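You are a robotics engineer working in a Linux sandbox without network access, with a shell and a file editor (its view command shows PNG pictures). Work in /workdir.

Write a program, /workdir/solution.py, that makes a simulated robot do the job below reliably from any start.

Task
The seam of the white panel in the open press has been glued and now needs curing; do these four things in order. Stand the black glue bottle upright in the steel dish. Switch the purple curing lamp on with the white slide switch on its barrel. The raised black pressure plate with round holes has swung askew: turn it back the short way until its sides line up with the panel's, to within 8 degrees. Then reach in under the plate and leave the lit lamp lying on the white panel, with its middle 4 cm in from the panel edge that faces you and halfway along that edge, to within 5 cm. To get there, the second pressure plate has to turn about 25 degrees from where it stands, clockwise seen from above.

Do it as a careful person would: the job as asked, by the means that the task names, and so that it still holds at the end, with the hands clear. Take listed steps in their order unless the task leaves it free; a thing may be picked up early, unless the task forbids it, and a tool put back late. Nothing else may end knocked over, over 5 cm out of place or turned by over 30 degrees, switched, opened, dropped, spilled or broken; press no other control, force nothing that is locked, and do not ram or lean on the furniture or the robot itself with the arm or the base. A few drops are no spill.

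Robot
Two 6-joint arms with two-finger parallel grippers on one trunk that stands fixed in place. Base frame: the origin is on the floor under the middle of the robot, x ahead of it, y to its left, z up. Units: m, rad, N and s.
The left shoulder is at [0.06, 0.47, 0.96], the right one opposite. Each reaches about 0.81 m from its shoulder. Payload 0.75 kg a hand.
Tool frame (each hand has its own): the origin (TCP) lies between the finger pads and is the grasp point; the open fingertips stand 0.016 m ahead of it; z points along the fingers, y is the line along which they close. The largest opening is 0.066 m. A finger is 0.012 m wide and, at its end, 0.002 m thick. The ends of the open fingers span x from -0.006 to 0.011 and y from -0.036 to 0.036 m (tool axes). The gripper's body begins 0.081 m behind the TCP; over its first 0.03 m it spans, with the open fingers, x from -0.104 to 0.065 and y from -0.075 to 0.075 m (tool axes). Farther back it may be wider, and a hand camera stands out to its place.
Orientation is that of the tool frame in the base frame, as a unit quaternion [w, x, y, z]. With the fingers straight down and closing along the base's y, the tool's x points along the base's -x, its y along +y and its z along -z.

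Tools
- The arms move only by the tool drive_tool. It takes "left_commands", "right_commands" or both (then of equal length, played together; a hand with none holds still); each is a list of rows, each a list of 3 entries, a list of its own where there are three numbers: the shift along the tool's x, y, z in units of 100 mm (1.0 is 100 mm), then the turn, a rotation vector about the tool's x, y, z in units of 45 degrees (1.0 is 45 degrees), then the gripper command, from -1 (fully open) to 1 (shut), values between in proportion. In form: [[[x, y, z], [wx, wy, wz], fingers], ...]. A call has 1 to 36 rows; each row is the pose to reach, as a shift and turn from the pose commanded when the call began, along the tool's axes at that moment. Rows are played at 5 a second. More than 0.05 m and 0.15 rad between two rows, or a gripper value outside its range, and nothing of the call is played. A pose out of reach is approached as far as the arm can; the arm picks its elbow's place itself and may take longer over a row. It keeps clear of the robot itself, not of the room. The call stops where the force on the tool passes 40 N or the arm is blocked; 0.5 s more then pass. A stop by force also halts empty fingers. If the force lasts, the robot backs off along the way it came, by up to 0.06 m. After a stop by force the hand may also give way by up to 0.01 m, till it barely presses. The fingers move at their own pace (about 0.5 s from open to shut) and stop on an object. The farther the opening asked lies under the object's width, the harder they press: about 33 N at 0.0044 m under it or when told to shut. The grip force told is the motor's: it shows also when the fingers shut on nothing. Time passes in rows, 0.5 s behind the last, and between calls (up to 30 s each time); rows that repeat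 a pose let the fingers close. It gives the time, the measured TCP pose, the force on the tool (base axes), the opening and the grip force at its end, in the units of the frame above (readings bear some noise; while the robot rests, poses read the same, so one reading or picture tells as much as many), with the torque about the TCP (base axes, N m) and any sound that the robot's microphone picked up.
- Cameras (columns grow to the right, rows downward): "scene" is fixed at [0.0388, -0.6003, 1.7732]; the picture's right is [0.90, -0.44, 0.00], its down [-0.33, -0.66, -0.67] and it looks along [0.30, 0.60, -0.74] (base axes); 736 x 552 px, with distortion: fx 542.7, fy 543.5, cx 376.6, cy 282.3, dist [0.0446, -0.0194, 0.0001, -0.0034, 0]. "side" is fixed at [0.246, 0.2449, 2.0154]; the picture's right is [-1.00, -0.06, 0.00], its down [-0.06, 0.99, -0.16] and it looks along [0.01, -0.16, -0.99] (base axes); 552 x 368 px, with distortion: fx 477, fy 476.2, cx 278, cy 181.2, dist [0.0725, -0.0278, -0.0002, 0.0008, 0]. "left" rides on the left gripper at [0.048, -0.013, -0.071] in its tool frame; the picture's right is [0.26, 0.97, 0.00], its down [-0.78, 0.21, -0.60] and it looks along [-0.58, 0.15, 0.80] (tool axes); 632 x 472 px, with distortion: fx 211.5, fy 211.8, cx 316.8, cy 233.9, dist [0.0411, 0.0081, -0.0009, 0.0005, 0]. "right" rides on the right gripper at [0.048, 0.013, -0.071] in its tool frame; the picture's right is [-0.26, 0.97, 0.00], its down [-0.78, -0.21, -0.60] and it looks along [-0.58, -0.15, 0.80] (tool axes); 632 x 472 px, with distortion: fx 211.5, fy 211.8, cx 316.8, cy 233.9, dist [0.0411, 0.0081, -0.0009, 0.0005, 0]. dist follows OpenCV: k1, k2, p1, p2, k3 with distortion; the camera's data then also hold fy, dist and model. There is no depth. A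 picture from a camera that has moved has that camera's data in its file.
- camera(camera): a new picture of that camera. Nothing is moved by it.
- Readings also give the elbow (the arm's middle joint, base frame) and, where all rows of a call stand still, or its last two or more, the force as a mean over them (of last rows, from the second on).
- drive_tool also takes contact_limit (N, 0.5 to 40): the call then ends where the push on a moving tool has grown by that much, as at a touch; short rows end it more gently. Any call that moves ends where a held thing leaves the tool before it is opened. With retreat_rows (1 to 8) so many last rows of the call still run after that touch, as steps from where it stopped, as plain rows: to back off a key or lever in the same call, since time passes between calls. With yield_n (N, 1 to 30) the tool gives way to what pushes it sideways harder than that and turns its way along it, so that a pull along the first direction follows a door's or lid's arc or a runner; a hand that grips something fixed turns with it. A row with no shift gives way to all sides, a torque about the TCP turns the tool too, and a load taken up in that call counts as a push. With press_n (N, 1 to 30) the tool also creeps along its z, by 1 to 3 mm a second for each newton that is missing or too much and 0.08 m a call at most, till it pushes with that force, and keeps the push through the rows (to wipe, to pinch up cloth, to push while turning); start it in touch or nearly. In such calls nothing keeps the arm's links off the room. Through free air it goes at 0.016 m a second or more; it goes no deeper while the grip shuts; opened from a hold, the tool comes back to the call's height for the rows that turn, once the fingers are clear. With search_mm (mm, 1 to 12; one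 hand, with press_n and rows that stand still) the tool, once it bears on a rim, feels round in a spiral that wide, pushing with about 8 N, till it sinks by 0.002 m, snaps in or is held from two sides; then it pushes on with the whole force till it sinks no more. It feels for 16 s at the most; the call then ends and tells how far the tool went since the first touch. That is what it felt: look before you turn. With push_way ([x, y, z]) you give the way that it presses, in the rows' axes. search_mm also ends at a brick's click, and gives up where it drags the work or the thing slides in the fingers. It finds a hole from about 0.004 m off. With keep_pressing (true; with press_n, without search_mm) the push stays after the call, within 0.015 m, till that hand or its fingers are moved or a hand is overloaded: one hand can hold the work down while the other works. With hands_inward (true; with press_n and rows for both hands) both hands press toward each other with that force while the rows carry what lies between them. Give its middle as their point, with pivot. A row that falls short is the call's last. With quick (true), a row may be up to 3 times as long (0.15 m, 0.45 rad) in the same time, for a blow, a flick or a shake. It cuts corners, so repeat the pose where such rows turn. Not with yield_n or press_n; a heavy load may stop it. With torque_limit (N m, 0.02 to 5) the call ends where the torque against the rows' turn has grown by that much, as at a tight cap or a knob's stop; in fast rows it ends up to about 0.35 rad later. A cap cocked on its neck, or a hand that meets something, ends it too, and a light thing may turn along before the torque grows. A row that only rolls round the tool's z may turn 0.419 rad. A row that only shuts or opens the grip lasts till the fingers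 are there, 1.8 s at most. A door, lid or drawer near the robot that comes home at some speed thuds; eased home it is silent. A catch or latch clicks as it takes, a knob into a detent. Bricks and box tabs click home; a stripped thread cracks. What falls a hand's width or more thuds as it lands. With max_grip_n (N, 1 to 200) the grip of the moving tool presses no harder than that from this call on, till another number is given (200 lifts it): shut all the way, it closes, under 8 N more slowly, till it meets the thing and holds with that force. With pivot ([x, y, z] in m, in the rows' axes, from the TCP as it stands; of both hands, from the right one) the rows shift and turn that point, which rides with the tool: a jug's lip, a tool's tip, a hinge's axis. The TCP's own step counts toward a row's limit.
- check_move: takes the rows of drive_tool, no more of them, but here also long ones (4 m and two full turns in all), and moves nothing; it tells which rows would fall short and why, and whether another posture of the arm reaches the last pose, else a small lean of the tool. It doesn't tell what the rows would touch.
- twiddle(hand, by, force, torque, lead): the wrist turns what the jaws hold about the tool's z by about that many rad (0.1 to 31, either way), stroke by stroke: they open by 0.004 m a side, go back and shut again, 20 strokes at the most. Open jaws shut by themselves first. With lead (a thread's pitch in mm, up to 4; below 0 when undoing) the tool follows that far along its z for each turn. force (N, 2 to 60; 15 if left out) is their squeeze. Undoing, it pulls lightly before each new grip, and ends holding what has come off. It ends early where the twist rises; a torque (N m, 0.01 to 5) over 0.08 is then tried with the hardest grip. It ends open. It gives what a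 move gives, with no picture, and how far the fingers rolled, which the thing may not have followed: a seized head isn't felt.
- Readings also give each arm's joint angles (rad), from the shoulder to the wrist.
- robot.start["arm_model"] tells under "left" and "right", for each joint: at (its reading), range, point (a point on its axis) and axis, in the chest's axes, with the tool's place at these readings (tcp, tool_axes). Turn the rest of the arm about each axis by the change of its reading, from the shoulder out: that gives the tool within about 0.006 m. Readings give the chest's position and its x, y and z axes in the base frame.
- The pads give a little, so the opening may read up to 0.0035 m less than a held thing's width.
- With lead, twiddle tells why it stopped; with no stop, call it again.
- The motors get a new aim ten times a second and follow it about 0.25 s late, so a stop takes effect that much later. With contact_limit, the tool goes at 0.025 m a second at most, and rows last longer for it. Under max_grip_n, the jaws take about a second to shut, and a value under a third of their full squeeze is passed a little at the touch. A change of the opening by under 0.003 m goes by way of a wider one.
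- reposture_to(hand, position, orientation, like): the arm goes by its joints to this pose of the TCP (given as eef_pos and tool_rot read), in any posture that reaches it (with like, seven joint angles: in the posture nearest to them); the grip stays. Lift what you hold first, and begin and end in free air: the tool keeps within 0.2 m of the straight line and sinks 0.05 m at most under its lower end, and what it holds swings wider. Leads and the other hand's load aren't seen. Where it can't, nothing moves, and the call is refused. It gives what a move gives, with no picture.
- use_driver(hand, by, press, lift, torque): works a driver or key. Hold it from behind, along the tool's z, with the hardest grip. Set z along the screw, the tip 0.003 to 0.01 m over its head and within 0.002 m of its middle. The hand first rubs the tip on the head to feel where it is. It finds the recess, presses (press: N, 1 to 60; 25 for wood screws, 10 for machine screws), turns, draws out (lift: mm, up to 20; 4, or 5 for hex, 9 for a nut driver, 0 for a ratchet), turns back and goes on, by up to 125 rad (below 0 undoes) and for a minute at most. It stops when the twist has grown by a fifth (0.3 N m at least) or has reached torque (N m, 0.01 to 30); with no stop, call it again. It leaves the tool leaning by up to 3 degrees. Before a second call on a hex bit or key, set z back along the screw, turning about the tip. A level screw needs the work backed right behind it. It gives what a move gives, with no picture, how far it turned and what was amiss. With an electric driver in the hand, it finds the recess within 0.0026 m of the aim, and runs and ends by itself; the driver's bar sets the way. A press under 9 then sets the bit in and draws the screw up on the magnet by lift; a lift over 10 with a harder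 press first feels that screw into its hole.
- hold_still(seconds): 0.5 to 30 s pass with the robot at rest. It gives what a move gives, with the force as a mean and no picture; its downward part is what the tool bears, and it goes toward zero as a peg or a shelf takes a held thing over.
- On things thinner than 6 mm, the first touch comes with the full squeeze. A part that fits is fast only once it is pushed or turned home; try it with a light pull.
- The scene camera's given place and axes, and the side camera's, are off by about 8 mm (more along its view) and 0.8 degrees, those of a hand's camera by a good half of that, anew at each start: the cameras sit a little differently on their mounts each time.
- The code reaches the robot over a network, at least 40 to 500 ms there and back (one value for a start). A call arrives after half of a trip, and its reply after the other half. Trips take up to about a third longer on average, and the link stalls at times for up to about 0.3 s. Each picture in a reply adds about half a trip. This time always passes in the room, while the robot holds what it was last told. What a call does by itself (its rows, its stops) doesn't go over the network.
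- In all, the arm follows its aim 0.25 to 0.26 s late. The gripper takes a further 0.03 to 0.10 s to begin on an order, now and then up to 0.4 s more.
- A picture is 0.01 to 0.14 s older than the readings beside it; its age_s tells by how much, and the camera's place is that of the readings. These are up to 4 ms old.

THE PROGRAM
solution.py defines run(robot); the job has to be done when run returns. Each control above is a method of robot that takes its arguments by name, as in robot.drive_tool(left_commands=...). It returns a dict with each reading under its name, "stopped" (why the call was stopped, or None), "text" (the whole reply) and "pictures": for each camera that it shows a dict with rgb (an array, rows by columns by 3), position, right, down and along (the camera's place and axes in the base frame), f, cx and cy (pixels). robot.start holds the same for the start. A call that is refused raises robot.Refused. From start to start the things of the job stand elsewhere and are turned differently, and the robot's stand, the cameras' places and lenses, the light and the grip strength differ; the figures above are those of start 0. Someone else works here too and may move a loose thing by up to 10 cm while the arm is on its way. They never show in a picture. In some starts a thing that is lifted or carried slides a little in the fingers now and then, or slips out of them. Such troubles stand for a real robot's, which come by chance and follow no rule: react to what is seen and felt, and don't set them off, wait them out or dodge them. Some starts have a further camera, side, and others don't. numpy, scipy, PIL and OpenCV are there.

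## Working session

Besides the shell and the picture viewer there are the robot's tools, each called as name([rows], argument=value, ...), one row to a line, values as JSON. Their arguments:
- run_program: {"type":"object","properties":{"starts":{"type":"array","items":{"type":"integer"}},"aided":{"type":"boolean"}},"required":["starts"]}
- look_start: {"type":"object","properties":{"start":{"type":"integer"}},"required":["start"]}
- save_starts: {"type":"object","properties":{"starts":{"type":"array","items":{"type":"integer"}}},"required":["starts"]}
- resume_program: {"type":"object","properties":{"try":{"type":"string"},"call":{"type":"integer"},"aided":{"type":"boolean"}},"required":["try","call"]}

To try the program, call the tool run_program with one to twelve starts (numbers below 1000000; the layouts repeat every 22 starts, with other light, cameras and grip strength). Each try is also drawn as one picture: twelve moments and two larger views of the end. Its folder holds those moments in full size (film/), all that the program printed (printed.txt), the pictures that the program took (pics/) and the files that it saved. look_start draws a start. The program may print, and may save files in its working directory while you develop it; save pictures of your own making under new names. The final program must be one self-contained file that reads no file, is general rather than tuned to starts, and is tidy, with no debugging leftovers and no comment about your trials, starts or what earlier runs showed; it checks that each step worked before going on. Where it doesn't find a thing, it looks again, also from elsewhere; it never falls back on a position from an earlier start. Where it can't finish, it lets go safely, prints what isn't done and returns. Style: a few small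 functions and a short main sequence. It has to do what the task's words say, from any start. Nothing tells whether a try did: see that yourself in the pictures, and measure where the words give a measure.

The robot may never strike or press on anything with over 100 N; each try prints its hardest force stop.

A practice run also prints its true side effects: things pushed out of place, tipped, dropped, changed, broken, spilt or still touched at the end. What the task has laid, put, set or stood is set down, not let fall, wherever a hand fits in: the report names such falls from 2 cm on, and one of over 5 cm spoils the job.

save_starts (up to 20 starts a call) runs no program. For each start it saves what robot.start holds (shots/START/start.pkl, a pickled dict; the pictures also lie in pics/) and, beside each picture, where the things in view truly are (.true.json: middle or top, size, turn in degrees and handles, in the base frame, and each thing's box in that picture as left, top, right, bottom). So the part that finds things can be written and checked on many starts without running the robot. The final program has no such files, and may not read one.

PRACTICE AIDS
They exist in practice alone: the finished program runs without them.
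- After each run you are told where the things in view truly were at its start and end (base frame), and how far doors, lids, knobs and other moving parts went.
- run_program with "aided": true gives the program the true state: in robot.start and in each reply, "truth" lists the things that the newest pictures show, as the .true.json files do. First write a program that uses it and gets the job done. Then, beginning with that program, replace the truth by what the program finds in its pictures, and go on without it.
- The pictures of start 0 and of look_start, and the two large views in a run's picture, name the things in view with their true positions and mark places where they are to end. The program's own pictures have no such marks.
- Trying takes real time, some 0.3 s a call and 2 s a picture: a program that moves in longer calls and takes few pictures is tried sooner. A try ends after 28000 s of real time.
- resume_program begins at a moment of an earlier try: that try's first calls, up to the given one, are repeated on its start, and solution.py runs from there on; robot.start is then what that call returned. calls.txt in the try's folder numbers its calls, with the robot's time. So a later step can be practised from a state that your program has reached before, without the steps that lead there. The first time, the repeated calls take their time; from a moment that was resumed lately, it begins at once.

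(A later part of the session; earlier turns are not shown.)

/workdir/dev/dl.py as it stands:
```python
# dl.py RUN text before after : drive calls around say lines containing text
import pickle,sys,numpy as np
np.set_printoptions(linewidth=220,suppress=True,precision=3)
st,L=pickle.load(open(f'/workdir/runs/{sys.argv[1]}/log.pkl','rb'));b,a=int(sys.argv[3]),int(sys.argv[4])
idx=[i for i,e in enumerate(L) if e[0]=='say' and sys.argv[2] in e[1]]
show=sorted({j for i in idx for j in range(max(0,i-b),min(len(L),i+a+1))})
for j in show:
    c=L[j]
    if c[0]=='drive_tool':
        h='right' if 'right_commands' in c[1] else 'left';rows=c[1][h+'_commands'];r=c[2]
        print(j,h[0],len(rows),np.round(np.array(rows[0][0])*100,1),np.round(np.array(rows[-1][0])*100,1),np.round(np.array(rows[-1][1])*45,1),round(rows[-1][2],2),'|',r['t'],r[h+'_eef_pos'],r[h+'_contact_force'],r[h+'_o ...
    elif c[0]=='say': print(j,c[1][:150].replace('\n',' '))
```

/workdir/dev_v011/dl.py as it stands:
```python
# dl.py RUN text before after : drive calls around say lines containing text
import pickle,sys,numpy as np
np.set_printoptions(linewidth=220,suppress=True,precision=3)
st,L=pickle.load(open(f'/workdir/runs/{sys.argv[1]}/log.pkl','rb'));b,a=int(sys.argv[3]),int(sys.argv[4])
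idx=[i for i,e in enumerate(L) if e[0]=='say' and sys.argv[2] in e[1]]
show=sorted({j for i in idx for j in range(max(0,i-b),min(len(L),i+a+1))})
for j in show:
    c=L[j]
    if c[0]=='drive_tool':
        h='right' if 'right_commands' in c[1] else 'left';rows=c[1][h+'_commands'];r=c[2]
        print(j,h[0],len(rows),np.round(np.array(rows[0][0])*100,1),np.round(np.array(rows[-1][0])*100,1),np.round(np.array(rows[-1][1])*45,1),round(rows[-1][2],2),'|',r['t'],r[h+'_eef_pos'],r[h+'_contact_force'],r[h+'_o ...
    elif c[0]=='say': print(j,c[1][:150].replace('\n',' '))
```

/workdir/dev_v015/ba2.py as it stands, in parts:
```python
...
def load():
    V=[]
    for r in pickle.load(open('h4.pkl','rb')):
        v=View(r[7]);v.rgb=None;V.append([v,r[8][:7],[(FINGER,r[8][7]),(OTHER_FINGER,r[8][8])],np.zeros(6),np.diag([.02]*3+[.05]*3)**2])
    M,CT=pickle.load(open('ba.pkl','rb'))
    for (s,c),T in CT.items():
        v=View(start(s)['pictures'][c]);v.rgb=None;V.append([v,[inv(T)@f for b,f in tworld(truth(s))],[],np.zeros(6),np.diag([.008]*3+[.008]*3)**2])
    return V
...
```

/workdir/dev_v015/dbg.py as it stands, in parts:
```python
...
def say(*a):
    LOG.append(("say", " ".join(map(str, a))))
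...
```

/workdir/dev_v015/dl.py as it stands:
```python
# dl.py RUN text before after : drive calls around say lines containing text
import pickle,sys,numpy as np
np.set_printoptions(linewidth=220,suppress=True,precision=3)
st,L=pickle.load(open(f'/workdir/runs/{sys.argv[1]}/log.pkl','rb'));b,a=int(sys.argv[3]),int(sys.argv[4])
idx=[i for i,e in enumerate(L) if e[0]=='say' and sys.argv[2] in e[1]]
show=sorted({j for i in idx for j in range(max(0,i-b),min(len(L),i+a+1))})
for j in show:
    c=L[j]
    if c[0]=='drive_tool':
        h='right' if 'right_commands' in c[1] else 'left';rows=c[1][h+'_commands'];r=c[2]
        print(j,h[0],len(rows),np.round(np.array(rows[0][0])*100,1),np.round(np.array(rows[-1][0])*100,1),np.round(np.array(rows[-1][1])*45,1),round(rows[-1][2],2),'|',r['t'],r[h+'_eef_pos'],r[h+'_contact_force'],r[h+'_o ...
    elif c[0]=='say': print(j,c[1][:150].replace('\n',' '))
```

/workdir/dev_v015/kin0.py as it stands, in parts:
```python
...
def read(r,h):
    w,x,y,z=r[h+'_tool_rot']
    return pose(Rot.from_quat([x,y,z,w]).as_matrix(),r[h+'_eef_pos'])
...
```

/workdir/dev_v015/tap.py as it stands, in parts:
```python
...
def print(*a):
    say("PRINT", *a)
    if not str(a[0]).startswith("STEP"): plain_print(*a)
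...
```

run_program(starts=[13,14,15,16,17,18,20,21])

```text
start 13: the program ran to its end; ended at 281 s after 156 calls; force stops 0; side effects: none; picture: runs/015_start13/film.png
truly, at the start (base frame, m): glue bottle middle [0.438, -0.019, 0.861], turned 63.0 degrees; kitting dish middle [0.372, 0.203, 0.821], turned -14.0 degrees; curing lamp switch middle [0.357, -0.149, 0.83], slid to 0.0 (shut 0.0, open 0.008); second pressure plate middle [0.554, -0.157, 1.109], turned to 25.0 degrees (shut 0.0, open 360.0); curing lamp middle [0.363, -0.155, 0.813], turned 140.0 degrees; finished cover panel middle [0.554, -0.157, 0.981], turned 0.0 degrees; second zero button middle [0.582, 0.489, 1.223], slid to -0.0 (shut 0.0, open 0.004); second speed switch middle [0.59, 0.404, 1.227], turned to 90.0 degrees (shut 0.0, open 90.0); second full-turn button middle [0.582, 0.319, 1.223], slid to -0.0 (shut 0.0, open 0.004); second left lifting shoe middle [0.414, -0.157, 0.968], slid to -0.0 (shut 0.0, open 0.022); second press ram middle [0.552, -0.157, 1.217], slid to 0.11 (shut -0.008, open 0.11)
truly, at the end (base frame, m): glue bottle middle [0.364, 0.189, 0.875], turned 52.0 degrees; kitting dish middle [0.372, 0.203, 0.821], turned -14.0 degrees; curing lamp switch middle [0.473, -0.155, 1.016], slid to 0.008 (shut 0.0, open 0.008); second pressure plate middle [0.554, -0.157, 1.109], turned to -0.5 degrees (shut 0.0, open 360.0); curing lamp middle [0.457, -0.156, 0.999], turned 1.0 degrees; finished cover panel middle [0.554, -0.157, 0.981], turned 0.0 degrees; lid middle [0.364, 0.189, 0.932], turned 52.0 degrees; second left lifting shoe middle [0.414, -0.157, 0.968], slid to -0.0 (shut 0.0, open 0.022); second full-turn button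 middle [0.582, 0.319, 1.223], slid to -0.0 (shut 0.0, open 0.004); second speed switch middle [0.59, 0.404, 1.227], turned to 90.0 degrees (shut 0.0, open 90.0); second zero button middle [0.582, 0.489, 1.223], slid to -0.0 (shut 0.0, open 0.004); second front lifting shoe middle [0.554, -0.297, 0.968], slid to -0.0 (shut 0.0, open 0.022); second press ram middle [0.552, -0.157, 1.217], slid to 0.11 (shut -0.008, open 0.11); second turntable middle [0.554, -0.157, 0.944], turned to -0.0 degrees (shut 0.0, open 360.0)
truly, parts that move: curing lamp switch slides from 0 (shut) to 8 (open) mm: 0 at the start, 0 to 8 on the way, 8 at the end; second pressure plate turns from 0 (shut) to 360 (open) degrees: 25 at the start, -0.5 to 25 on the way, -0.5 at the end; second zero button slides from 0 (shut) to 4 (open) mm: -0 at the start, -0 to -0 on the way, -0 at the end; second speed switch turns from 0 (shut) to 90 (open) degrees: 90 at the start, 90 to 90 on the way, 90 at the end; second full-turn button slides from 0 (shut) to 4 (open) mm: -0 at the start, -0 to -0 on the way, -0 at the end; second left lifting shoe slides from 0 (shut) to 22 (open) mm: -0 at the start, -0 to -0 on the way, -0 at the end; second press ram slides from -8 (shut) to 110 (open) mm: 110 at the start, 110 to 110 on the way, 110 at the end; second turntable turns from 0 (shut) to 360 (open) degrees: 0 at the start, 0 to 0 on the way, -0 at the end

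start 14: the program ran to its end; ended at 262 s after 158 calls; force stops 0; side effects: none; picture: runs/015_start14/film.png
truly, at the start (base frame, m): glue bottle middle [0.324, 0.119, 0.861], turned -12.0 degrees; kitting dish middle [0.368, 0.303, 0.821], turned 156.0 degrees; curing lamp switch middle [0.339, -0.05, 0.83], slid to 0.0 (shut 0.0, open 0.008); second pressure plate middle [0.554, -0.007, 1.109], turned to 25.0 degrees (shut 0.0, open 360.0); curing lamp middle [0.345, -0.056, 0.813], turned 134.0 degrees; finished cover panel middle [0.554, -0.007, 0.981], turned 0.0 degrees; second full-turn button middle [0.582, 0.469, 1.223], slid to -0.0 (shut 0.0, open 0.004); second speed switch middle [0.59, 0.554, 1.227], turned to 90.0 degrees (shut 0.0, open 90.0); second zero button middle [0.582, 0.639, 1.223], slid to -0.0 (shut 0.0, open 0.004); lid middle [0.324, 0.119, 0.918], turned -12.0 degrees
truly, at the end (base frame, m): glue bottle middle [0.375, 0.303, 0.875], turned 24.0 degrees; kitting dish middle [0.368, 0.303, 0.821], turned 156.0 degrees; curing lamp switch middle [0.477, -0.005, 1.016], slid to 0.008 (shut 0.0, open 0.008); second pressure plate middle [0.554, -0.007, 1.109], turned to -0.0 degrees (shut 0.0, open 360.0); curing lamp middle [0.461, -0.005, 0.999], turned 0.0 degrees; finished cover panel middle [0.554, -0.007, 0.981], turned 0.0 degrees; lid middle [0.375, 0.303, 0.932], turned 24.0 degrees; second full-turn button middle [0.582, 0.469, 1.223], slid to -0.0 (shut 0.0, open 0.004); second speed switch middle [0.59, 0.554, 1.227], turned to 90.0 degrees (shut 0.0, open 90.0); second front lifting shoe middle [0.554, -0.147, 0.968], slid to -0.0 (shut 0.0, open 0.022); second back lifting shoe middle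 [0.554, 0.133, 0.968], slid to -0.0 (shut 0.0, open 0.022); second left lifting shoe middle [0.414, -0.007, 0.968], slid to -0.0 (shut 0.0, open 0.022); second zero button middle [0.582, 0.639, 1.223], slid to -0.0 (shut 0.0, open 0.004)
truly, parts that move: curing lamp switch slides from 0 (shut) to 8 (open) mm: 0 at the start, 0 to 8 on the way, 8 at the end; second pressure plate turns from 0 (shut) to 360 (open) degrees: 25 at the start, -0 to 25 on the way, -0 at the end; second full-turn button slides from 0 (shut) to 4 (open) mm: -0 at the start, -0 to -0 on the way, -0 at the end; second speed switch turns from 0 (shut) to 90 (open) degrees: 90 at the start, 90 to 90 on the way, 90 at the end; second zero button slides from 0 (shut) to 4 (open) mm: -0 at the start, -0 to -0 on the way, -0 at the end; second back lifting shoe slides from 0 (shut) to 22 (open) mm: -0 at the start, -0 to -0 on the way, -0 at the end; second left lifting shoe slides from 0 (shut) to 22 (open) mm: -0 at the start, -0 to -0 on the way, -0 at the end; second front lifting shoe slides from 0 (shut) to 22 (open) mm: -0 at the start, -0 to -0 on the way, -0 at the end

start 15: the program ran to its end; ended at 280 s after 165 calls; force stops 0; side effects: none; picture: runs/015_start15/film.png
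truly, at the start (base frame, m): glue bottle middle [0.247, 0.172, 0.861], turned -144.0 degrees; kitting dish middle [0.416, 0.306, 0.821], turned 103.0 degrees; curing lamp switch middle [0.304, -0.088, 0.83], slid to 0.0 (shut 0.0, open 0.008); second pressure plate middle [0.504, -0.007, 1.109], turned to 25.0 degrees (shut 0.0, open 360.0); curing lamp middle [0.31, -0.093, 0.813], turned 140.0 degrees; finished cover panel middle [0.504, -0.007, 0.981], turned 0.0 degrees; lid middle [0.247, 0.172, 0.918], turned -144.0 degrees; second front lifting shoe middle [0.504, -0.147, 0.968], slid to -0.0 (shut 0.0, open 0.022); second back lifting shoe middle [0.504, 0.133, 0.968], slid to -0.0 (shut 0.0, open 0.022)
truly, at the end (base frame, m): glue bottle middle [0.416, 0.301, 0.875], turned -84.0 degrees; kitting dish middle [0.416, 0.306, 0.821], turned 103.0 degrees; curing lamp switch middle [0.423, -0.004, 1.016], slid to 0.008 (shut 0.0, open 0.008); second pressure plate middle [0.504, -0.007, 1.109], turned to 1.0 degrees (shut 0.0, open 360.0); curing lamp middle [0.407, -0.005, 0.999], turned 1.0 degrees; finished cover panel middle [0.504, -0.007, 0.981], turned 0.0 degrees; lid middle [0.416, 0.301, 0.932], turned -84.0 degrees; second front lifting shoe middle [0.504, -0.147, 0.968], slid to -0.0 (shut 0.0, open 0.022); second back lifting shoe middle [0.504, 0.133, 0.968], slid to -0.0 (shut 0.0, open 0.022); second left lifting shoe middle [0.364, -0.007, 0.968], slid to -0.0 (shut 0.0, open 0.022); second press ram middle [0.502, -0.007, 1.217], slid to 0.11 (shut -0.008, open 0.11)
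truly, parts that move: curing lamp switch slides from 0 (shut) to 8 (open) mm: 0 at the start, 0 to 8 on the way, 8 at the end; second pressure plate turns from 0 (shut) to 360 (open) degrees: 25 at the start, 1 to 25 on the way, 1 at the end; second front lifting shoe slides from 0 (shut) to 22 (open) mm: -0 at the start, -0 to -0 on the way, -0 at the end; second back lifting shoe slides from 0 (shut) to 22 (open) mm: -0 at the start, -0 to -0 on the way, -0 at the end; second left lifting shoe slides from 0 (shut) to 22 (open) mm: -0 at the start, -0 to -0 on the way, -0 at the end; second press ram slides from -8 (shut) to 110 (open) mm: 110 at the start, 110 to 110 on the way, 110 at the end; second turntable turns from 0 (shut) to 360 (open) degrees: 0 at the start, 0 to 0 on the way, -0 at the end; second right lifting shoe slides from 0 (shut) to 22 (open) mm: -0 at the start, -0 to -0 on the way, -0 at the end
Setback: the right arm was stopped: stopped in row 9 (right hand): the held thing left the tool; the commanded pose is now the measured one.

start 16: the program ran to its end; ended at 321 s after 154 calls; force stops 0; side effects: none; picture: runs/015_start16/film.png
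truly, at the start (base frame, m): glue bottle middle [0.377, 0.127, 0.861], turned -88.0 degrees; kitting dish middle [0.285, 0.254, 0.821], turned -85.0 degrees; curing lamp switch middle [0.388, -0.038, 0.83], slid to 0.0 (shut 0.0, open 0.008); second pressure plate middle [0.504, -0.007, 1.109], turned to 25.0 degrees (shut 0.0, open 360.0); curing lamp middle [0.386, -0.046, 0.813], turned 72.0 degrees; finished cover panel middle [0.504, -0.007, 0.981], turned 0.0 degrees; second front lifting shoe middle [0.504, -0.147, 0.968], slid to -0.0 (shut 0.0, open 0.022); lid middle [0.377, 0.127, 0.918], turned -88.0 degrees
truly, at the end (base frame, m): glue bottle middle [0.287, 0.254, 0.875], turned -87.0 degrees; kitting dish middle [0.285, 0.254, 0.821], turned -85.0 degrees; curing lamp switch middle [0.422, -0.005, 1.016], slid to 0.008 (shut 0.0, open 0.008); second pressure plate middle [0.504, -0.007, 1.109], turned to 1.4 degrees (shut 0.0, open 360.0); curing lamp middle [0.406, -0.005, 0.999], turned -1.0 degrees; finished cover panel middle [0.504, -0.007, 0.981], turned 0.0 degrees; lid middle [0.287, 0.254, 0.932], turned -87.0 degrees; second front lifting shoe middle [0.504, -0.147, 0.968], slid to -0.0 (shut 0.0, open 0.022); second back lifting shoe middle [0.504, 0.133, 0.968], slid to -0.0 (shut 0.0, open 0.022); second left lifting shoe middle [0.364, -0.007, 0.968], slid to -0.0 (shut 0.0, open 0.022); second press ram middle [0.502, -0.007, 1.217], slid to 0.11 (shut -0.008, open 0.11)
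truly, parts that move: curing lamp switch slides from 0 (shut) to 8 (open) mm: 0 at the start, 0 to 8 on the way, 8 at the end; second pressure plate turns from 0 (shut) to 360 (open) degrees: 25 at the start, 1.4 to 25 on the way, 1.4 at the end; second front lifting shoe slides from 0 (shut) to 22 (open) mm: -0 at the start, -0 to -0 on the way, -0 at the end; second left lifting shoe slides from 0 (shut) to 22 (open) mm: -0 at the start, -0 to -0 on the way, -0 at the end; second press ram slides from -8 (shut) to 110 (open) mm: 110 at the start, 110 to 110 on the way, 110 at the end; second back lifting shoe slides from 0 (shut) to 22 (open) mm: -0 at the start, -0 to -0 on the way, -0 at the end; second turntable turns from 0 (shut) to 360 (open) degrees: 0 at the start, 0 to 0 on the way, -0 at the end

start 17: the program ran to its end; ended at 269 s after 156 calls; force stops 0; side effects: none; picture: runs/015_start17/film.png
truly, at the start (base frame, m): glue bottle middle [0.247, 0.145, 0.861], turned 122.0 degrees; kitting dish middle [0.306, 0.296, 0.821], turned 167.0 degrees; curing lamp switch middle [0.311, -0.018, 0.83], slid to 0.0 (shut 0.0, open 0.008); second pressure plate middle [0.504, -0.007, 1.109], turned to 25.0 degrees (shut 0.0, open 360.0); curing lamp middle [0.316, -0.025, 0.813], turned 125.0 degrees; finished cover panel middle [0.504, -0.007, 0.981], turned 0.0 degrees; lid middle [0.247, 0.145, 0.918], turned 122.0 degrees; second front lifting shoe middle [0.504, -0.147, 0.968], slid to -0.0 (shut 0.0, open 0.022); second back lifting shoe middle [0.504, 0.133, 0.968], slid to -0.0 (shut 0.0, open 0.022)
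truly, at the end (base frame, m): glue bottle middle [0.31, 0.295, 0.875], turned 145.0 degrees; kitting dish middle [0.306, 0.296, 0.821], turned 167.0 degrees; curing lamp switch middle [0.424, -0.006, 1.016], slid to 0.008 (shut 0.0, open 0.008); second pressure plate middle [0.504, -0.007, 1.109], turned to 1.8 degrees (shut 0.0, open 360.0); curing lamp middle [0.408, -0.006, 0.999], turned 0.0 degrees; finished cover panel middle [0.504, -0.007, 0.981], turned 0.0 degrees; lid middle [0.31, 0.295, 0.932], turned 145.0 degrees; second front lifting shoe middle [0.504, -0.147, 0.968], slid to -0.0 (shut 0.0, open 0.022); second back lifting shoe middle [0.504, 0.133, 0.968], slid to -0.0 (shut 0.0, open 0.022); second press ram middle [0.502, -0.007, 1.217], slid to 0.11 (shut -0.008, open 0.11)
truly, parts that move: curing lamp switch slides from 0 (shut) to 8 (open) mm: 0 at the start, 0 to 8 on the way, 8 at the end; second pressure plate turns from 0 (shut) to 360 (open) degrees: 25 at the start, 1.8 to 25 on the way, 1.8 at the end; second front lifting shoe slides from 0 (shut) to 22 (open) mm: -0 at the start, -0 to -0 on the way, -0 at the end; second back lifting shoe slides from 0 (shut) to 22 (open) mm: -0 at the start, -0 to -0 on the way, -0 at the end; second left lifting shoe slides from 0 (shut) to 22 (open) mm: -0 at the start, -0 to -0 on the way, -0 at the end; second press ram slides from -8 (shut) to 110 (open) mm: 110 at the start, 110 to 110 on the way, 110 at the end; second turntable turns from 0 (shut) to 360 (open) degrees: 0 at the start, 0 to 0 on the way, 0 at the end
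Setback: the thing has been moved.

start 18: the program ran to its end; ended at 268 s after 152 calls; force stops 0; side effects: none; picture: runs/015_start18/film.png
truly, at the start (base frame, m): glue bottle middle [0.392, 0.061, 0.861], turned 104.0 degrees; kitting dish middle [0.304, 0.269, 0.821], turned 116.0 degrees; curing lamp switch middle [0.32, -0.148, 0.83], slid to 0.0 (shut 0.0, open 0.008); second pressure plate middle [0.504, -0.007, 1.109], turned to 25.0 degrees (shut 0.0, open 360.0); curing lamp middle [0.317, -0.141, 0.813], turned -68.0 degrees; finished cover panel middle [0.504, -0.007, 0.981], turned 0.0 degrees; second front lifting shoe middle [0.504, -0.147, 0.968], slid to -0.0 (shut 0.0, open 0.022); second back lifting shoe middle [0.504, 0.133, 0.968], slid to -0.0 (shut 0.0, open 0.022)
truly, at the end (base frame, m): glue bottle middle [0.298, 0.274, 0.875], turned -170.0 degrees; kitting dish middle [0.304, 0.269, 0.821], turned 116.0 degrees; curing lamp switch middle [0.424, -0.004, 1.016], slid to 0.008 (shut 0.0, open 0.008); second pressure plate middle [0.504, -0.007, 1.109], turned to 1.4 degrees (shut 0.0, open 360.0); curing lamp middle [0.408, -0.004, 0.999], turned 1.0 degrees; finished cover panel middle [0.504, -0.007, 0.981], turned 0.0 degrees; lid middle [0.298, 0.274, 0.932], turned -170.0 degrees; second front lifting shoe middle [0.504, -0.147, 0.968], slid to -0.0 (shut 0.0, open 0.022); second back lifting shoe middle [0.504, 0.133, 0.968], slid to -0.0 (shut 0.0, open 0.022); second left lifting shoe middle [0.364, -0.007, 0.968], slid to -0.0 (shut 0.0, open 0.022); second press ram middle [0.502, -0.007, 1.217], slid to 0.11 (shut -0.008, open 0.11)
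truly, parts that move: curing lamp switch slides from 0 (shut) to 8 (open) mm: 0 at the start, 0 to 8 on the way, 8 at the end; second pressure plate turns from 0 (shut) to 360 (open) degrees: 25 at the start, 1.4 to 25 on the way, 1.4 at the end; second front lifting shoe slides from 0 (shut) to 22 (open) mm: -0 at the start, -0 to -0 on the way, -0 at the end; second back lifting shoe slides from 0 (shut) to 22 (open) mm: -0 at the start, -0 to -0 on the way, -0 at the end; second left lifting shoe slides from 0 (shut) to 22 (open) mm: -0 at the start, -0 to -0 on the way, -0 at the end; second press ram slides from -8 (shut) to 110 (open) mm: 110 at the start, 110 to 110 on the way, 110 at the end; second turntable turns from 0 (shut) to 360 (open) degrees: 0 at the start, 0 to 0 on the way, -0 at the end

start 20: the program ran to its end; ended at 291 s after 143 calls; force stops 0; side effects: none; picture: runs/015_start20/film.png
truly, at the start (base frame, m): glue bottle middle [0.425, 0.029, 0.861], turned 38.0 degrees; kitting dish middle [0.456, 0.178, 0.821], turned 90.0 degrees; curing lamp switch middle [0.285, -0.088, 0.83], slid to 0.0 (shut 0.0, open 0.008); second pressure plate middle [0.504, -0.107, 1.109], turned to 25.0 degrees (shut 0.0, open 360.0); curing lamp middle [0.29, -0.081, 0.813], turned -122.0 degrees; finished cover panel middle [0.504, -0.107, 0.981], turned 0.0 degrees; second front lifting shoe middle [0.504, -0.247, 0.968], slid to -0.0 (shut 0.0, open 0.022); second left lifting shoe middle [0.364, -0.107, 0.968], slid to -0.0 (shut 0.0, open 0.022); second press ram middle [0.502, -0.107, 1.217], slid to 0.11 (shut -0.008, open 0.11)
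truly, at the end (base frame, m): glue bottle middle [0.459, 0.176, 0.875], turned 49.0 degrees; kitting dish middle [0.456, 0.178, 0.821], turned 90.0 degrees; curing lamp switch middle [0.427, -0.107, 1.016], slid to 0.008 (shut 0.0, open 0.008); second pressure plate middle [0.504, -0.107, 1.109], turned to 1.3 degrees (shut 0.0, open 360.0); curing lamp middle [0.411, -0.107, 0.999], turned 0.0 degrees; finished cover panel middle [0.504, -0.107, 0.981], turned 0.0 degrees; second front lifting shoe middle [0.504, -0.247, 0.968], slid to -0.0 (shut 0.0, open 0.022); second left lifting shoe middle [0.364, -0.107, 0.968], slid to -0.0 (shut 0.0, open 0.022); lid middle [0.459, 0.176, 0.932], turned 49.0 degrees; second press ram middle [0.502, -0.107, 1.217], slid to 0.11 (shut -0.008, open 0.11); second turntable middle [0.504, -0.107, 0.944], turned to 0.0 degrees (shut 0.0, open 360.0); second back lifting shoe middle [0.504, 0.033, 0.968], slid to -0.0 (shut 0.0, open 0.022)
truly, parts that move: curing lamp switch slides from 0 (shut) to 8 (open) mm: 0 at the start, 0 to 8 on the way, 8 at the end; second pressure plate turns from 0 (shut) to 360 (open) degrees: 25 at the start, 1.2 to 25 on the way, 1.3 at the end; second front lifting shoe slides from 0 (shut) to 22 (open) mm: -0 at the start, -0 to -0 on the way, -0 at the end; second left lifting shoe slides from 0 (shut) to 22 (open) mm: -0 at the start, -0 to -0 on the way, -0 at the end; second press ram slides from -8 (shut) to 110 (open) mm: 110 at the start, 110 to 110 on the way, 110 at the end; second back lifting shoe slides from 0 (shut) to 22 (open) mm: -0 at the start, -0 to -0 on the way, -0 at the end; second turntable turns from 0 (shut) to 360 (open) degrees: 0 at the start, 0 to 0 on the way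, 0 at the end; second right lifting shoe slides from 0 (shut) to 22 (open) mm: -0 at the start, -0 to -0 on the way, -0 at the end

start 21: the program ran to its end; ended at 263 s after 150 calls; force stops 0; side effects: none; picture: runs/015_start21/film.png
truly, at the start (base frame, m): glue bottle middle [0.321, 0.053, 0.861], turned -37.0 degrees; kitting dish middle [0.347, 0.292, 0.821], turned 43.0 degrees; curing lamp switch middle [0.295, -0.15, 0.83], slid to 0.0 (shut 0.0, open 0.008); second pressure plate middle [0.504, -0.007, 1.109], turned to 25.0 degrees (shut 0.0, open 360.0); curing lamp middle [0.288, -0.147, 0.813], turned -29.0 degrees; finished cover panel middle [0.504, -0.007, 0.981], turned 0.0 degrees; second front lifting shoe middle [0.504, -0.147, 0.968], slid to -0.0 (shut 0.0, open 0.022); second back lifting shoe middle [0.504, 0.133, 0.968], slid to -0.0 (shut 0.0, open 0.022)
truly, at the end (base frame, m): glue bottle middle [0.349, 0.291, 0.875], turned 23.0 degrees; kitting dish middle [0.347, 0.292, 0.821], turned 43.0 degrees; curing lamp switch middle [0.423, -0.006, 1.016], slid to 0.008 (shut 0.0, open 0.008); second pressure plate middle [0.504, -0.007, 1.109], turned to 1.4 degrees (shut 0.0, open 360.0); curing lamp middle [0.407, -0.006, 0.999], turned 0.0 degrees; finished cover panel middle [0.504, -0.007, 0.981], turned 0.0 degrees; lid middle [0.349, 0.291, 0.932], turned 23.0 degrees; second front lifting shoe middle [0.504, -0.147, 0.968], slid to -0.0 (shut 0.0, open 0.022); second back lifting shoe middle [0.504, 0.133, 0.968], slid to -0.0 (shut 0.0, open 0.022); second left lifting shoe middle [0.364, -0.007, 0.968], slid to -0.0 (shut 0.0, open 0.022); second press ram middle [0.502, -0.007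, 1.217], slid to 0.11 (shut -0.008, open 0.11)
truly, parts that move: curing lamp switch slides from 0 (shut) to 8 (open) mm: 0 at the start, 0 to 8 on the way, 8 at the end; second pressure plate turns from 0 (shut) to 360 (open) degrees: 25 at the start, 1.4 to 25 on the way, 1.4 at the end; second front lifting shoe slides from 0 (shut) to 22 (open) mm: -0 at the start, -0 to -0 on the way, -0 at the end; second back lifting shoe slides from 0 (shut) to 22 (open) mm: -0 at the start, -0 to -0 on the way, -0 at the end; second left lifting shoe slides from 0 (shut) to 22 (open) mm: -0 at the start, -0 to -0 on the way, -0 at the end; second press ram slides from -8 (shut) to 110 (open) mm: 110 at the start, 110 to 110 on the way, 110 at the end; second turntable turns from 0 (shut) to 360 (open) degrees: 0 at the start, 0 to 0 on the way, 0 at the end
solution.py:1101: UserWarning: Gimbal lock detected. Setting third angle to zero since it is not possible to uniquely determine all angles.
  debug("plan", arm, worth, frame @ grips.before[index], goal)
```

```bash
cd /workdir; ls runs | tail -9; cp -r dev dev_v015; for s in 15 17; do echo == $s; cat runs/015_start$s/say.txt | grep -v "^settle\|^route\|^push\|^    \|^left_\|^right" | cut -c1-170 | grep -B12 -A10 "Setback"; done
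```

```text
014_start5
015_start13
015_start14
015_start15
015_start16
015_start17
015_start18
015_start20
015_start21
== 15
down [0.5 0.8 1. ] 16
look 22 r [-0.223 -0.231  0.822] [ 94.  68. 174.] d 0.0 0.0 23 0.79
hand [136.0, 136.0] [0.1, 0.1, 0.1, 0.3, -0.2, 0.1]
look 23 r [-0.21  -0.329  0.915] [ 99.  35. 179.] d 1.4 0.4 124 0.86
  seen lamp [-0.231 -0.196  0.801] -79.8 1.0
plan right 16 [-0.241 -0.137  0.821] [-80.  44.   0.] to [-0.098  0.     0.986] 0
look 24 r [-0.245 -0.107  0.85 ] [-80.  43.   0.] d 2.8 0.4 93 0.91
  seen lamp [-0.232 -0.203  0.801] -80.2 1.0
grip 0.0255
look 25 r [-0.241 -0.143  0.829] [-80.  44.   1.] d 1.0 0.2 34 0.78
hand [72.0, 71.1] [0.9, -0.9, -1.6, 0.1, 0.4, -0.3]
STOPPED t: 236.4
PRINT Setback: the right arm was stopped: stopped in row 9 (right hand): the held thing left the tool; the commanded pose is now the measured one.
look 26 r [-0.248 -0.123  0.944] [-57.  46.  -1.] d 0.6 0.2 66 0.68
look 27 r [-0.26  -0.107  0.918] [-60.  50.  -0.] d 1.0 0.2 83 0.81
  seen lamp [-0.231 -0.186  0.802] -71.0 1.0
plan right 10 [-0.25  -0.129  0.821] [-85.  44.   0.] to [-0.098  0.     0.986] 0
look 28 r [-0.252 -0.098  0.853] [-86.  44.  -1.] d 1.2 0.2 95 0.95
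  seen lamp [-0.23  -0.186  0.802] -70.6 1.0
grip 0.0254
look 29 r [-0.251 -0.129  0.828] [-85.  44.   0.] d 0.5 0.1 31 0.71
hand [72.2, 73.2] [-3.0, -0.7, 2.3, 0.3, -0.1, -0.3]
look 30 r [-0.209 -0.09   1.051] [-33.  40.  -1.] d 0.9 0.3 126 0.84
== 17
hand [78.1, 78.6] [0.1, -0.1, 0.1, -0.0, -0.5, 0.0]
  seen dish [-0.192  0.304  0.8  ] 0.0 1.0
look 9 l [-0.269  0.307  0.971] [ 0. 50.  0.] d 0.5 0.2 80 0.77
  seen dish [-0.194  0.304  0.8  ] 0.0 1.0
  seen bottle [-0.192  0.303  0.815] 0.0 1.0
PRINT STEP switching the lamp on
look 10 r [-0.246 -0.115  1.018] [59. 66. -1.] d 1.3 0.3 208 0.9
  seen lamp [-0.188 -0.018  0.801] 124.9 1.0
  seen dish [-0.194  0.306  0.8  ] 0.0 1.0
plan right 11 [-0.199 -0.012  0.849] [  5.  60. 180.] to [-0.188 -0.018  0.801] 125
look 11 r [-0.204 -0.015  0.877] [  4.  61. 179.] d 0.8 0.2 31 0.62
  seen lamp [-0.189  0.081  0.799] 124.4 1.0
PRINT Setback: the thing has been moved.
look 12 l [-0.238  0.173  1.013] [-58.  65.   1.] d 1.1 0.3 214 0.79
  seen lamp [-0.187  0.082  0.8  ] 124.4 1.0
plan left 19 [-0.199  0.086  0.847] [  19.   50. -120.] to [-0.187  0.082  0.8  ] 124
look 13 l [-0.202  0.085  0.877] [  19.   50. -120.] d 2.0 0.1 83 0.77
  seen lamp [-0.187  0.081  0.802] 124.4 1.0
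switch 0.13
down [ 1.6  0.1 -2.8] 20
look 14 l [-0.216  0.102  0.877] [  21.   51. -118.] d 1.0 0.1 77 0.79
  seen lamp [-0.197  0.089  0.801] 125.1 1.0
switch 0.86
```

```bash
cd /workdir; cat > dev/ev.py <<'E'
# ev.py RUN.. : per try: looks, rejected looks, big corrections, jumps of things between sightings, misses, peak force
import pickle,sys,glob,re,numpy as np
for pat in sys.argv[1:]:
  for d in sorted(glob.glob(f'/workdir/runs/{pat}*')):
    L=open(d+'/say.txt').read().split('\n');last={};out=[];n=-1;big=[]
    for l in L:
        w=l.split()
        if l.startswith('look'):
            n=int(w[1])
            if float(w[-4])>9 and n>1: big.append(f'{n}:{w[-4]}/{w[-2]}/{w[-1]}')
        if l.startswith('grip'): last.pop('bottle' if float(w[1])>.035 else 'lamp',None)
        m=re.match(r'  seen (lamp|dish|bottle) \[(.*)\]',l)
        if m:
            p=np.array(m[2].split(),float)
            if m[1] in last and np.linalg.norm(p-last[m[1]])>.016: out.append(f'{n}:{m[1]}{np.round((p-last[m[1]])*1000).astype(int).tolist()}')
            last[m[1]]=p
        if l.startswith('switch'): out.append('sw'+w[1])
        if l.startswith('down'): out.append('dn'+re.findall(r'[-\d.]+',l)[2]+'/'+w[-1])
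    st,G=pickle.load(open(d+'/log.pkl','rb'))
    F=max(np.linalg.norm(e[2][h+'_contact_force']) for e in G if e[0]=='drive_tool' for h in('left','right'))
    print(d[14:],n+1,f'F{F:.0f}',' '.join(out),'| big',' '.join(big))
E
python3 dev/ev.py 011 015
```

```text
011_start10 31 F35 dn3.6/10 sw0.08 dn-1.3/24 sw0.93 sw0.93 dn-1.2/12 dn-0.7/16 | big 7:12.8/86/0.68
011_start11 29 F32 dn5.9/13 dn2.1/12 sw0.05 dn0.6/22 sw0.58 dn-0.5/21 sw0.91 dn1.1/10 | big 19:9.3/162/0.75
011_start12 31 F34 dn5.4/10 sw0.08 dn-0.6/23 sw0.94 sw0.94 dn-0.7/15 dn0.5/12 | big 7:26.3/62/0.7
011_start7 32 F32 dn5./12 sw0.1 dn-0.9/21 sw0.96 sw0.96 dn-0.3/26 dn1.1/13 | big 
011_start8 46 F31 dn3.4/18 10:dish[6, 20, 0] sw0.06 dn-1.9/19 sw0.35 dn-1.9/21 sw0.28 sw0.36 dn-0.4/20 sw0.27 dn-0.4/18 sw0.54 sw0.56 dn-2.3/21 sw0.96 sw0.96 dn0.7/11 dn-0.7/17 | big 
011_start9 33 F30 dn4./14 dn-0.8/26 sw0.07 dn-1.4/27 sw0.97 sw0.97 dn-1.2/13 | big 
015_start13 33 F22 8:dish[-12, -12, 0] dn2.2/10 sw0.07 dn-1.2/20 sw0.92 sw0.92 dn-3.1/21 dn-1.1/15 | big 
015_start14 30 F27 dn3.4/12 sw0.09 dn-1.4/21 sw0.89 sw0.89 dn-1.9/12 dn0.5/17 | big 14:10.7/260/0.69
015_start15 34 F30 dn2./11 sw0.19 dn-2.9/24 12:lamp[-20, 4, 0] sw0.92 sw0.92 dn1./16 dn1.1/13 | big 7:14.7/89/0.67
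015_start16 32 F26 dn3.5/14 dn1./14 sw0.1 dn-0.2/22 sw0.97 sw0.97 dn-0.6/9 | big 8:15.6/93/0.61
015_start17 31 F32 dn4.2/17 11:lamp[-1, 99, -2] sw0.13 dn-2.8/20 sw0.86 sw0.86 dn2.7/13 dn1.6/10 | big 7:17.6/98/0.67
015_start18 28 F29 dn20.1/4 dn4.9/13 sw0.13 dn-1.5/21 sw0.98 sw0.98 dn0.1/15 | big 8:14.3/89/0.86
015_start20 28 F23 dn3.6/10 sw0.09 dn0.2/18 sw0.93 sw0.93 dn0.4/16 dn-0.6/12 | big 7:9.6/95/0.69
015_start21 30 F26 dn4.2/10 sw0.15 dn0.8/20 sw0.96 sw0.96 dn-0.1/20 dn0.7/13 | big 9:10.9/111/0.74
```

```bash
cd /workdir; cat runs/011_start8/say.txt | grep -v "^settle\|^route\|^push\|^    \|^left_\|^right\|seen dish\|seen bottle" | cut -c1-170 | sed -n '/switching the lamp/,/lining/p'; python3 dev/dl.py 011_start8 "switch 0.35" 24 0 | grep -v "^[0-9]*   "; python3 dev/dl.py 015_start18 "20.1]" 10 2
```

```text
PRINT STEP switching the lamp on
look 11 r [-0.256 -0.162  1.014] [59. 65. -0.] d 4.6 0.7 202 0.9
  seen lamp [-0.197 -0.054  0.801] 47.1 1.0
plan right 15 [-0.199 -0.052  0.848] [  32.   50. -120.] to [-0.197 -0.054  0.801] 47
look 12 r [-0.198 -0.053  0.886] [  31.   49. -121.] d 7.2 1.0 84 0.7
  seen lamp [-0.198 -0.053  0.801] 47.3 1.0
switch 0.06
down [ 0.9  0.6 -1.9] 19
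look 13 r [-0.197 -0.044  0.871] [  31.   52. -122.] d 1.1 0.2 92 0.78
  seen lamp [-0.196 -0.046  0.802] 47.9 1.0
switch 0.35
down [ 1.   1.5 -1.9] 21
look 14 r [-0.192 -0.038  0.872] [  31.   53. -122.] d 1.7 0.2 90 0.77
  seen lamp [-0.19  -0.038  0.802] 48.1 1.0
switch 0.28
look 15 r [-0.286 -0.079  0.896] [  20.   36. -180.] d 5.5 0.9 78 0.59
  seen lamp [-0.191 -0.041  0.801] 47.3 1.0
plan right 12 [-0.194 -0.036  0.847] [  2.  50. 180.] to [-0.191 -0.041  0.801] 47
look 16 r [-0.196 -0.035  0.883] [   3.   50. -180.] d 1.0 0.2 51 0.8
  seen lamp [-0.19  -0.041  0.801] 47.7 1.0
switch 0.36
down [ 1.9  0.7 -0.4] 20
look 17 r [-0.191 -0.025  0.874] [  1.  52. 177.] d 0.3 0.0 42 0.7
  seen lamp [-0.188 -0.031  0.802] 48.6 1.0
switch 0.27
down [ 1.   1.4 -0.4] 18
look 18 r [-0.181 -0.019  0.877] [  1.  51. 178.] d 0.7 0.1 45 0.72
  seen lamp [-0.18  -0.028  0.802] 47.8 1.0
switch 0.54
look 19 r [-0.28  -0.03   0.898] [ -0.  35. 180.] d 4.5 0.6 70 0.8
  seen lamp [-0.179 -0.028  0.801] 47.5 1.0
plan left -1000 [-0.177 -0.025  0.851] [47. 50. -0.] to [-0.179 -0.028  0.801] 47
plan right 18 [-0.206 -0.057  0.822] [ 47.  62. 180.] to [-0.23 -0.15  0.8 ] 100
look 20 r [-0.224 -0.071  0.867] [  48.   61. -179.] d 5.2 0.8 60 0.66
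  seen lamp [-0.179 -0.029  0.806] 47.4 1.0
grip 0.0255
look 21 r [-0.208 -0.059  0.829] [ 47.  63. 179.] d 4.3 0.6 33 0.76
hand [102.1, 100.4] [-1.5, -0.4, -0.6, -0.3, 1.4, 0.5]
STOPPED t: 223.3
PRINT Setback: the right arm was stopped: stopped in row 17 (right hand): the held thing left the tool; the commanded pose is now the measured one.
look 22 r [-0.261 -0.112  0.863] [  26.   61. -171.] d 8.3 2.0 38 0.92
look 23 r [-0.326 -0.099  0.893] [   1.   34. -179.] d 1.2 1.2 59 0.84
  seen lamp [-0.212 -0.085  0.801] 28.8 1.0
plan right 25 [-0.213 -0.078  0.848] [ -16.   50. -120.] to [-0.212 -0.085  0.801] 29
look 24 r [-0.22  -0.077  0.883] [ -16.   51. -120.] d 2.3 0.5 64 0.79
  seen lamp [-0.213 -0.086  0.801] 29.5 1.0
switch 0.56
down [ 2.5  2.2 -2.3] 21
look 25 r [-0.202 -0.07   0.877] [ -17.   52. -122.] d 1.2 0.1 50 0.74
  seen lamp [-0.204 -0.078  0.801] 29.2 1.0
switch 0.96
switch 0.96
PRINT STEP lining the plate up with the panel
173 r 1 [-2.9 -0.3  0.3] [-2.9 -0.3  0.3] [ 0.2 -0.2 -1.3] 1.0 | 105.3 [0.2977, -0.056, 0.8564] [0.5, 4.0, 4.5] 0.0 [ 1.197  0.335  2.026 -1.143  0.4   -0.527] None
174 settle 2 1.3 [ 2. 11.  7.  3.  4.  3.]
175 r 1 [ 0.  -3.   1.8] [ 0.  -3.   1.8] [-0.1  0.5  1.1] 1.0 | 106.4 [0.2973, -0.0577, 0.851] [-5.0, -12.5, 4.7] 0.0 [ 1.201  0.349  2.023 -1.131  0.412 -0.52 ] None
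176 r 2 [-2.2  6.1  2.7] [-2.8  7.   4.6] [ 0.  -0.5 -0.9] 1.0 | 107.6 [0.2969, -0.0548, 0.8489] [0.0, 2.5, 4.2] 0.0 [ 1.203  0.356  2.025 -1.176  0.396 -0.483] None
177 r 1 [1.5 3.7 3.2] [1.5 3.7 3.2] [-0.4  0.2  0.2] 1.0 | 108.7 [0.2983, -0.0565, 0.8449] [0.5, 4.5, 5.0] 0.0 [ 1.197  0.365  2.026 -1.187  0.393 -0.478] None
178 r 1 [-3.9  2.4  1.9] [-3.9  2.4  1.9] [-0.  -0.1  0.2] 1.0 | 109.7 [0.2989, -0.056, 0.8441] [1.0, 0.0, 9.2] 0.0 [ 1.197  0.368  2.03  -1.218  0.391 -0.438] None
179 r 1 [-2.5  1.7  2.1] [-2.5  1.7  2.1] [-0.3 -0.1 -0.1] 1.0 | 110.7 [0.2987, -0.056, 0.8438] [1.6, -5.6, 9.8] 0.0 [ 1.201  0.37   2.03  -1.229  0.398 -0.426] None
180 r 1 [-1.5  2.5  2.5] [-1.5  2.5  2.5] [-0.5 -0.5  0. ] 1.0 | 111.7 [0.2989, -0.0559, 0.8437] [-1.8, -9.0, 14.3] 0.0 [ 1.197  0.368  2.03  -1.222  0.389 -0.438] None
181 r 1 [-1.9  2.2  1.7] [-1.9  2.2  1.7] [-0.5  0.2  0.3] 1.0 | 112.8 [0.299, -0.0557, 0.8438] [-1.9, -11.1, 17.4] 0.0 [ 1.197  0.37   2.028 -1.213  0.389 -0.443] None
182 r 1 [-1.6  5.5  2.4] [-1.6  5.5  2.4] [-0.6  0.2 -0.5] 1.0 | 113.8 [0.2989, -0.0556, 0.8436] [-0.2, -8.4, 18.9] 0.0 [ 1.201  0.372  2.028 -1.223  0.396 -0.428] None
183 down [ 0.9  0.6 -1.9] 19
184 r 1 [  2.9 -10.2   3. ] [  2.9 -10.2   3. ] [0.6 0.1 0.4] 1.0 | 114.8 [0.3029, -0.0512, 0.8437] [-4.1, -11.9, 16.3] 0.0 [ 1.196  0.384  2.004 -1.201  0.4   -0.457] None
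185 r 1 [ 0.9 -4.   3.1] [ 0.9 -4.   3.1] [0. 0. 0.] 1.0 | 115.8 [0.3048, -0.0476, 0.844] [-6.8, -17.6, 18.8] 0.0 [ 1.192  0.393  1.986 -1.175  0.398 -0.485] None
186 r 1 [ 0.5 -2.4  1.8] [ 0.5 -2.4  1.8] [0. 0. 0.] 1.0 | 116.9 [0.3061, -0.0448, 0.8438] [-7.1, -17.6, 19.4] 0.0 [ 1.192  0.4    1.972 -1.161  0.398 -0.501] None
187 r 7 [  5.  -11.8 -12. ] [ 19.3 -36.5 -45.4] [1.7 0.4 0.4] 1.0 | 119.2 [0.3021, -0.0491, 0.8672] [-0.3, -2.7, -8.5] 0.0 [ 1.194  0.339  1.951 -0.909  0.459 -0.771] None
188 r 4 [-0. -0.  0.] [-0. -0.  0.] [ 0.  0. -0.] -1.0 | 121.2 [0.3021, -0.0486, 0.869] [0.5, -3.2, -7.1] 0.066 [ 1.196  0.335  1.948 -0.908  0.466 -0.773] None
191 look 13 r [-0.197 -0.044  0.871] [  31.   52. -122.] d 1.1 0.2 92 0.78
197 switch 0.35
119 l 1 [ 3.4 -0.8  1.1] [ 3.4 -0.8  1.1] [-0.2 -0.2 -0.1] 1.0 | 83.6 [0.2967, 0.2701, 0.89] [-0.1, -2.1, 3.9] 0.0448 [ 1.166  0.562  1.869 -0.782  1.747  2.621] None
120 l 1 [ 3.7 -0.9 -0.3] [ 3.7 -0.9 -0.3] [-0.1  0.  -0.3] 1.0 | 84.4 [0.2958, 0.2711, 0.8851] [-5.6, 12.1, 2.0] 0.0448 [ 1.164  0.579  1.869 -0.78   1.747  2.627] None
121 l 1 [ 4.4 -0.3 -0.8] [ 4.4 -0.3 -0.8] [ 0.3  0.3 -0.4] 1.0 | 85.3 [0.2961, 0.271, 0.8847] [-4.7, 11.4, 3.3] 0.0448 [ 1.164  0.581  1.868 -0.78   1.747  2.627] None
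122 l 1 [ 4.1 -0.1  0.2] [ 4.1 -0.1  0.2] [ 0.2  0.3 -0.4] 1.0 | 86.1 [0.2962, 0.2708, 0.8846] [-1.9, 6.3, 3.1] 0.0448 [ 1.164  0.581  1.868 -0.78   1.745  2.639] None
123 l 1 [4.1 0.1 0.4] [4.1 0.1 0.4] [0.1 0.2 0.3] 1.0 | 86.9 [0.2962, 0.2709, 0.8846] [-2.0, 5.9, 2.8] 0.0448 [ 1.164  0.581  1.868 -0.78   1.745  2.639] None
124 l 1 [4.1 0.1 0.4] [4.1 0.1 0.4] [0.1 0.2 0.3] 1.0 | 87.7 [0.2962, 0.2708, 0.8845] [-2.1, 5.8, 3.5] 0.0448 [ 1.164  0.581  1.868 -0.78   1.745  2.639] None
125 l 1 [4.1 0.2 0.4] [4.1 0.2 0.4] [0.1 0.2 0.3] 1.0 | 88.5 [0.2962, 0.2707, 0.8845] [-2.7, 5.5, 3.2] 0.0448 [ 1.164  0.581  1.866 -0.778  1.745  2.639] None
126 l 1 [3.8 1.8 2.4] [3.8 1.8 2.4] [ 0.1 -0.2  0.6] 1.0 | 89.4 [0.2962, 0.2706, 0.8844] [-2.3, 4.9, 3.5] 0.0448 [ 1.164  0.583  1.866 -0.778  1.745  2.639] None
127 l 1 [3.8 1.6 2.2] [3.8 1.6 2.2] [ 0.1 -0.1  0.5] 1.0 | 90.2 [0.2962, 0.2706, 0.8843] [-0.7, 5.1, 3.1] 0.0448 [ 1.164  0.583  1.866 -0.778  1.745  2.639] None
128 l 1 [3.9 0.3 1. ] [3.9 0.3 1. ] [0.2 0.2 0.3] 1.0 | 91.0 [0.2962, 0.2705, 0.8843] [-2.4, 3.4, 3.5] 0.0448 [ 1.164  0.583  1.866 -0.778  1.745  2.639] None
129 down [ 0.2  0.6 20.1] 4
130 l 4 [-9.6 -2.  -5. ] [-38.5  -6.3 -19.8] [ 1.5  1.2 -0.5] 1.0 | 92.4 [0.2992, 0.2652, 0.916] [-1.5, 4.0, -10.4] 0.0448 [ 1.168  0.513  1.848 -0.801  1.799  2.557] None
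131 route 0.022 4
```

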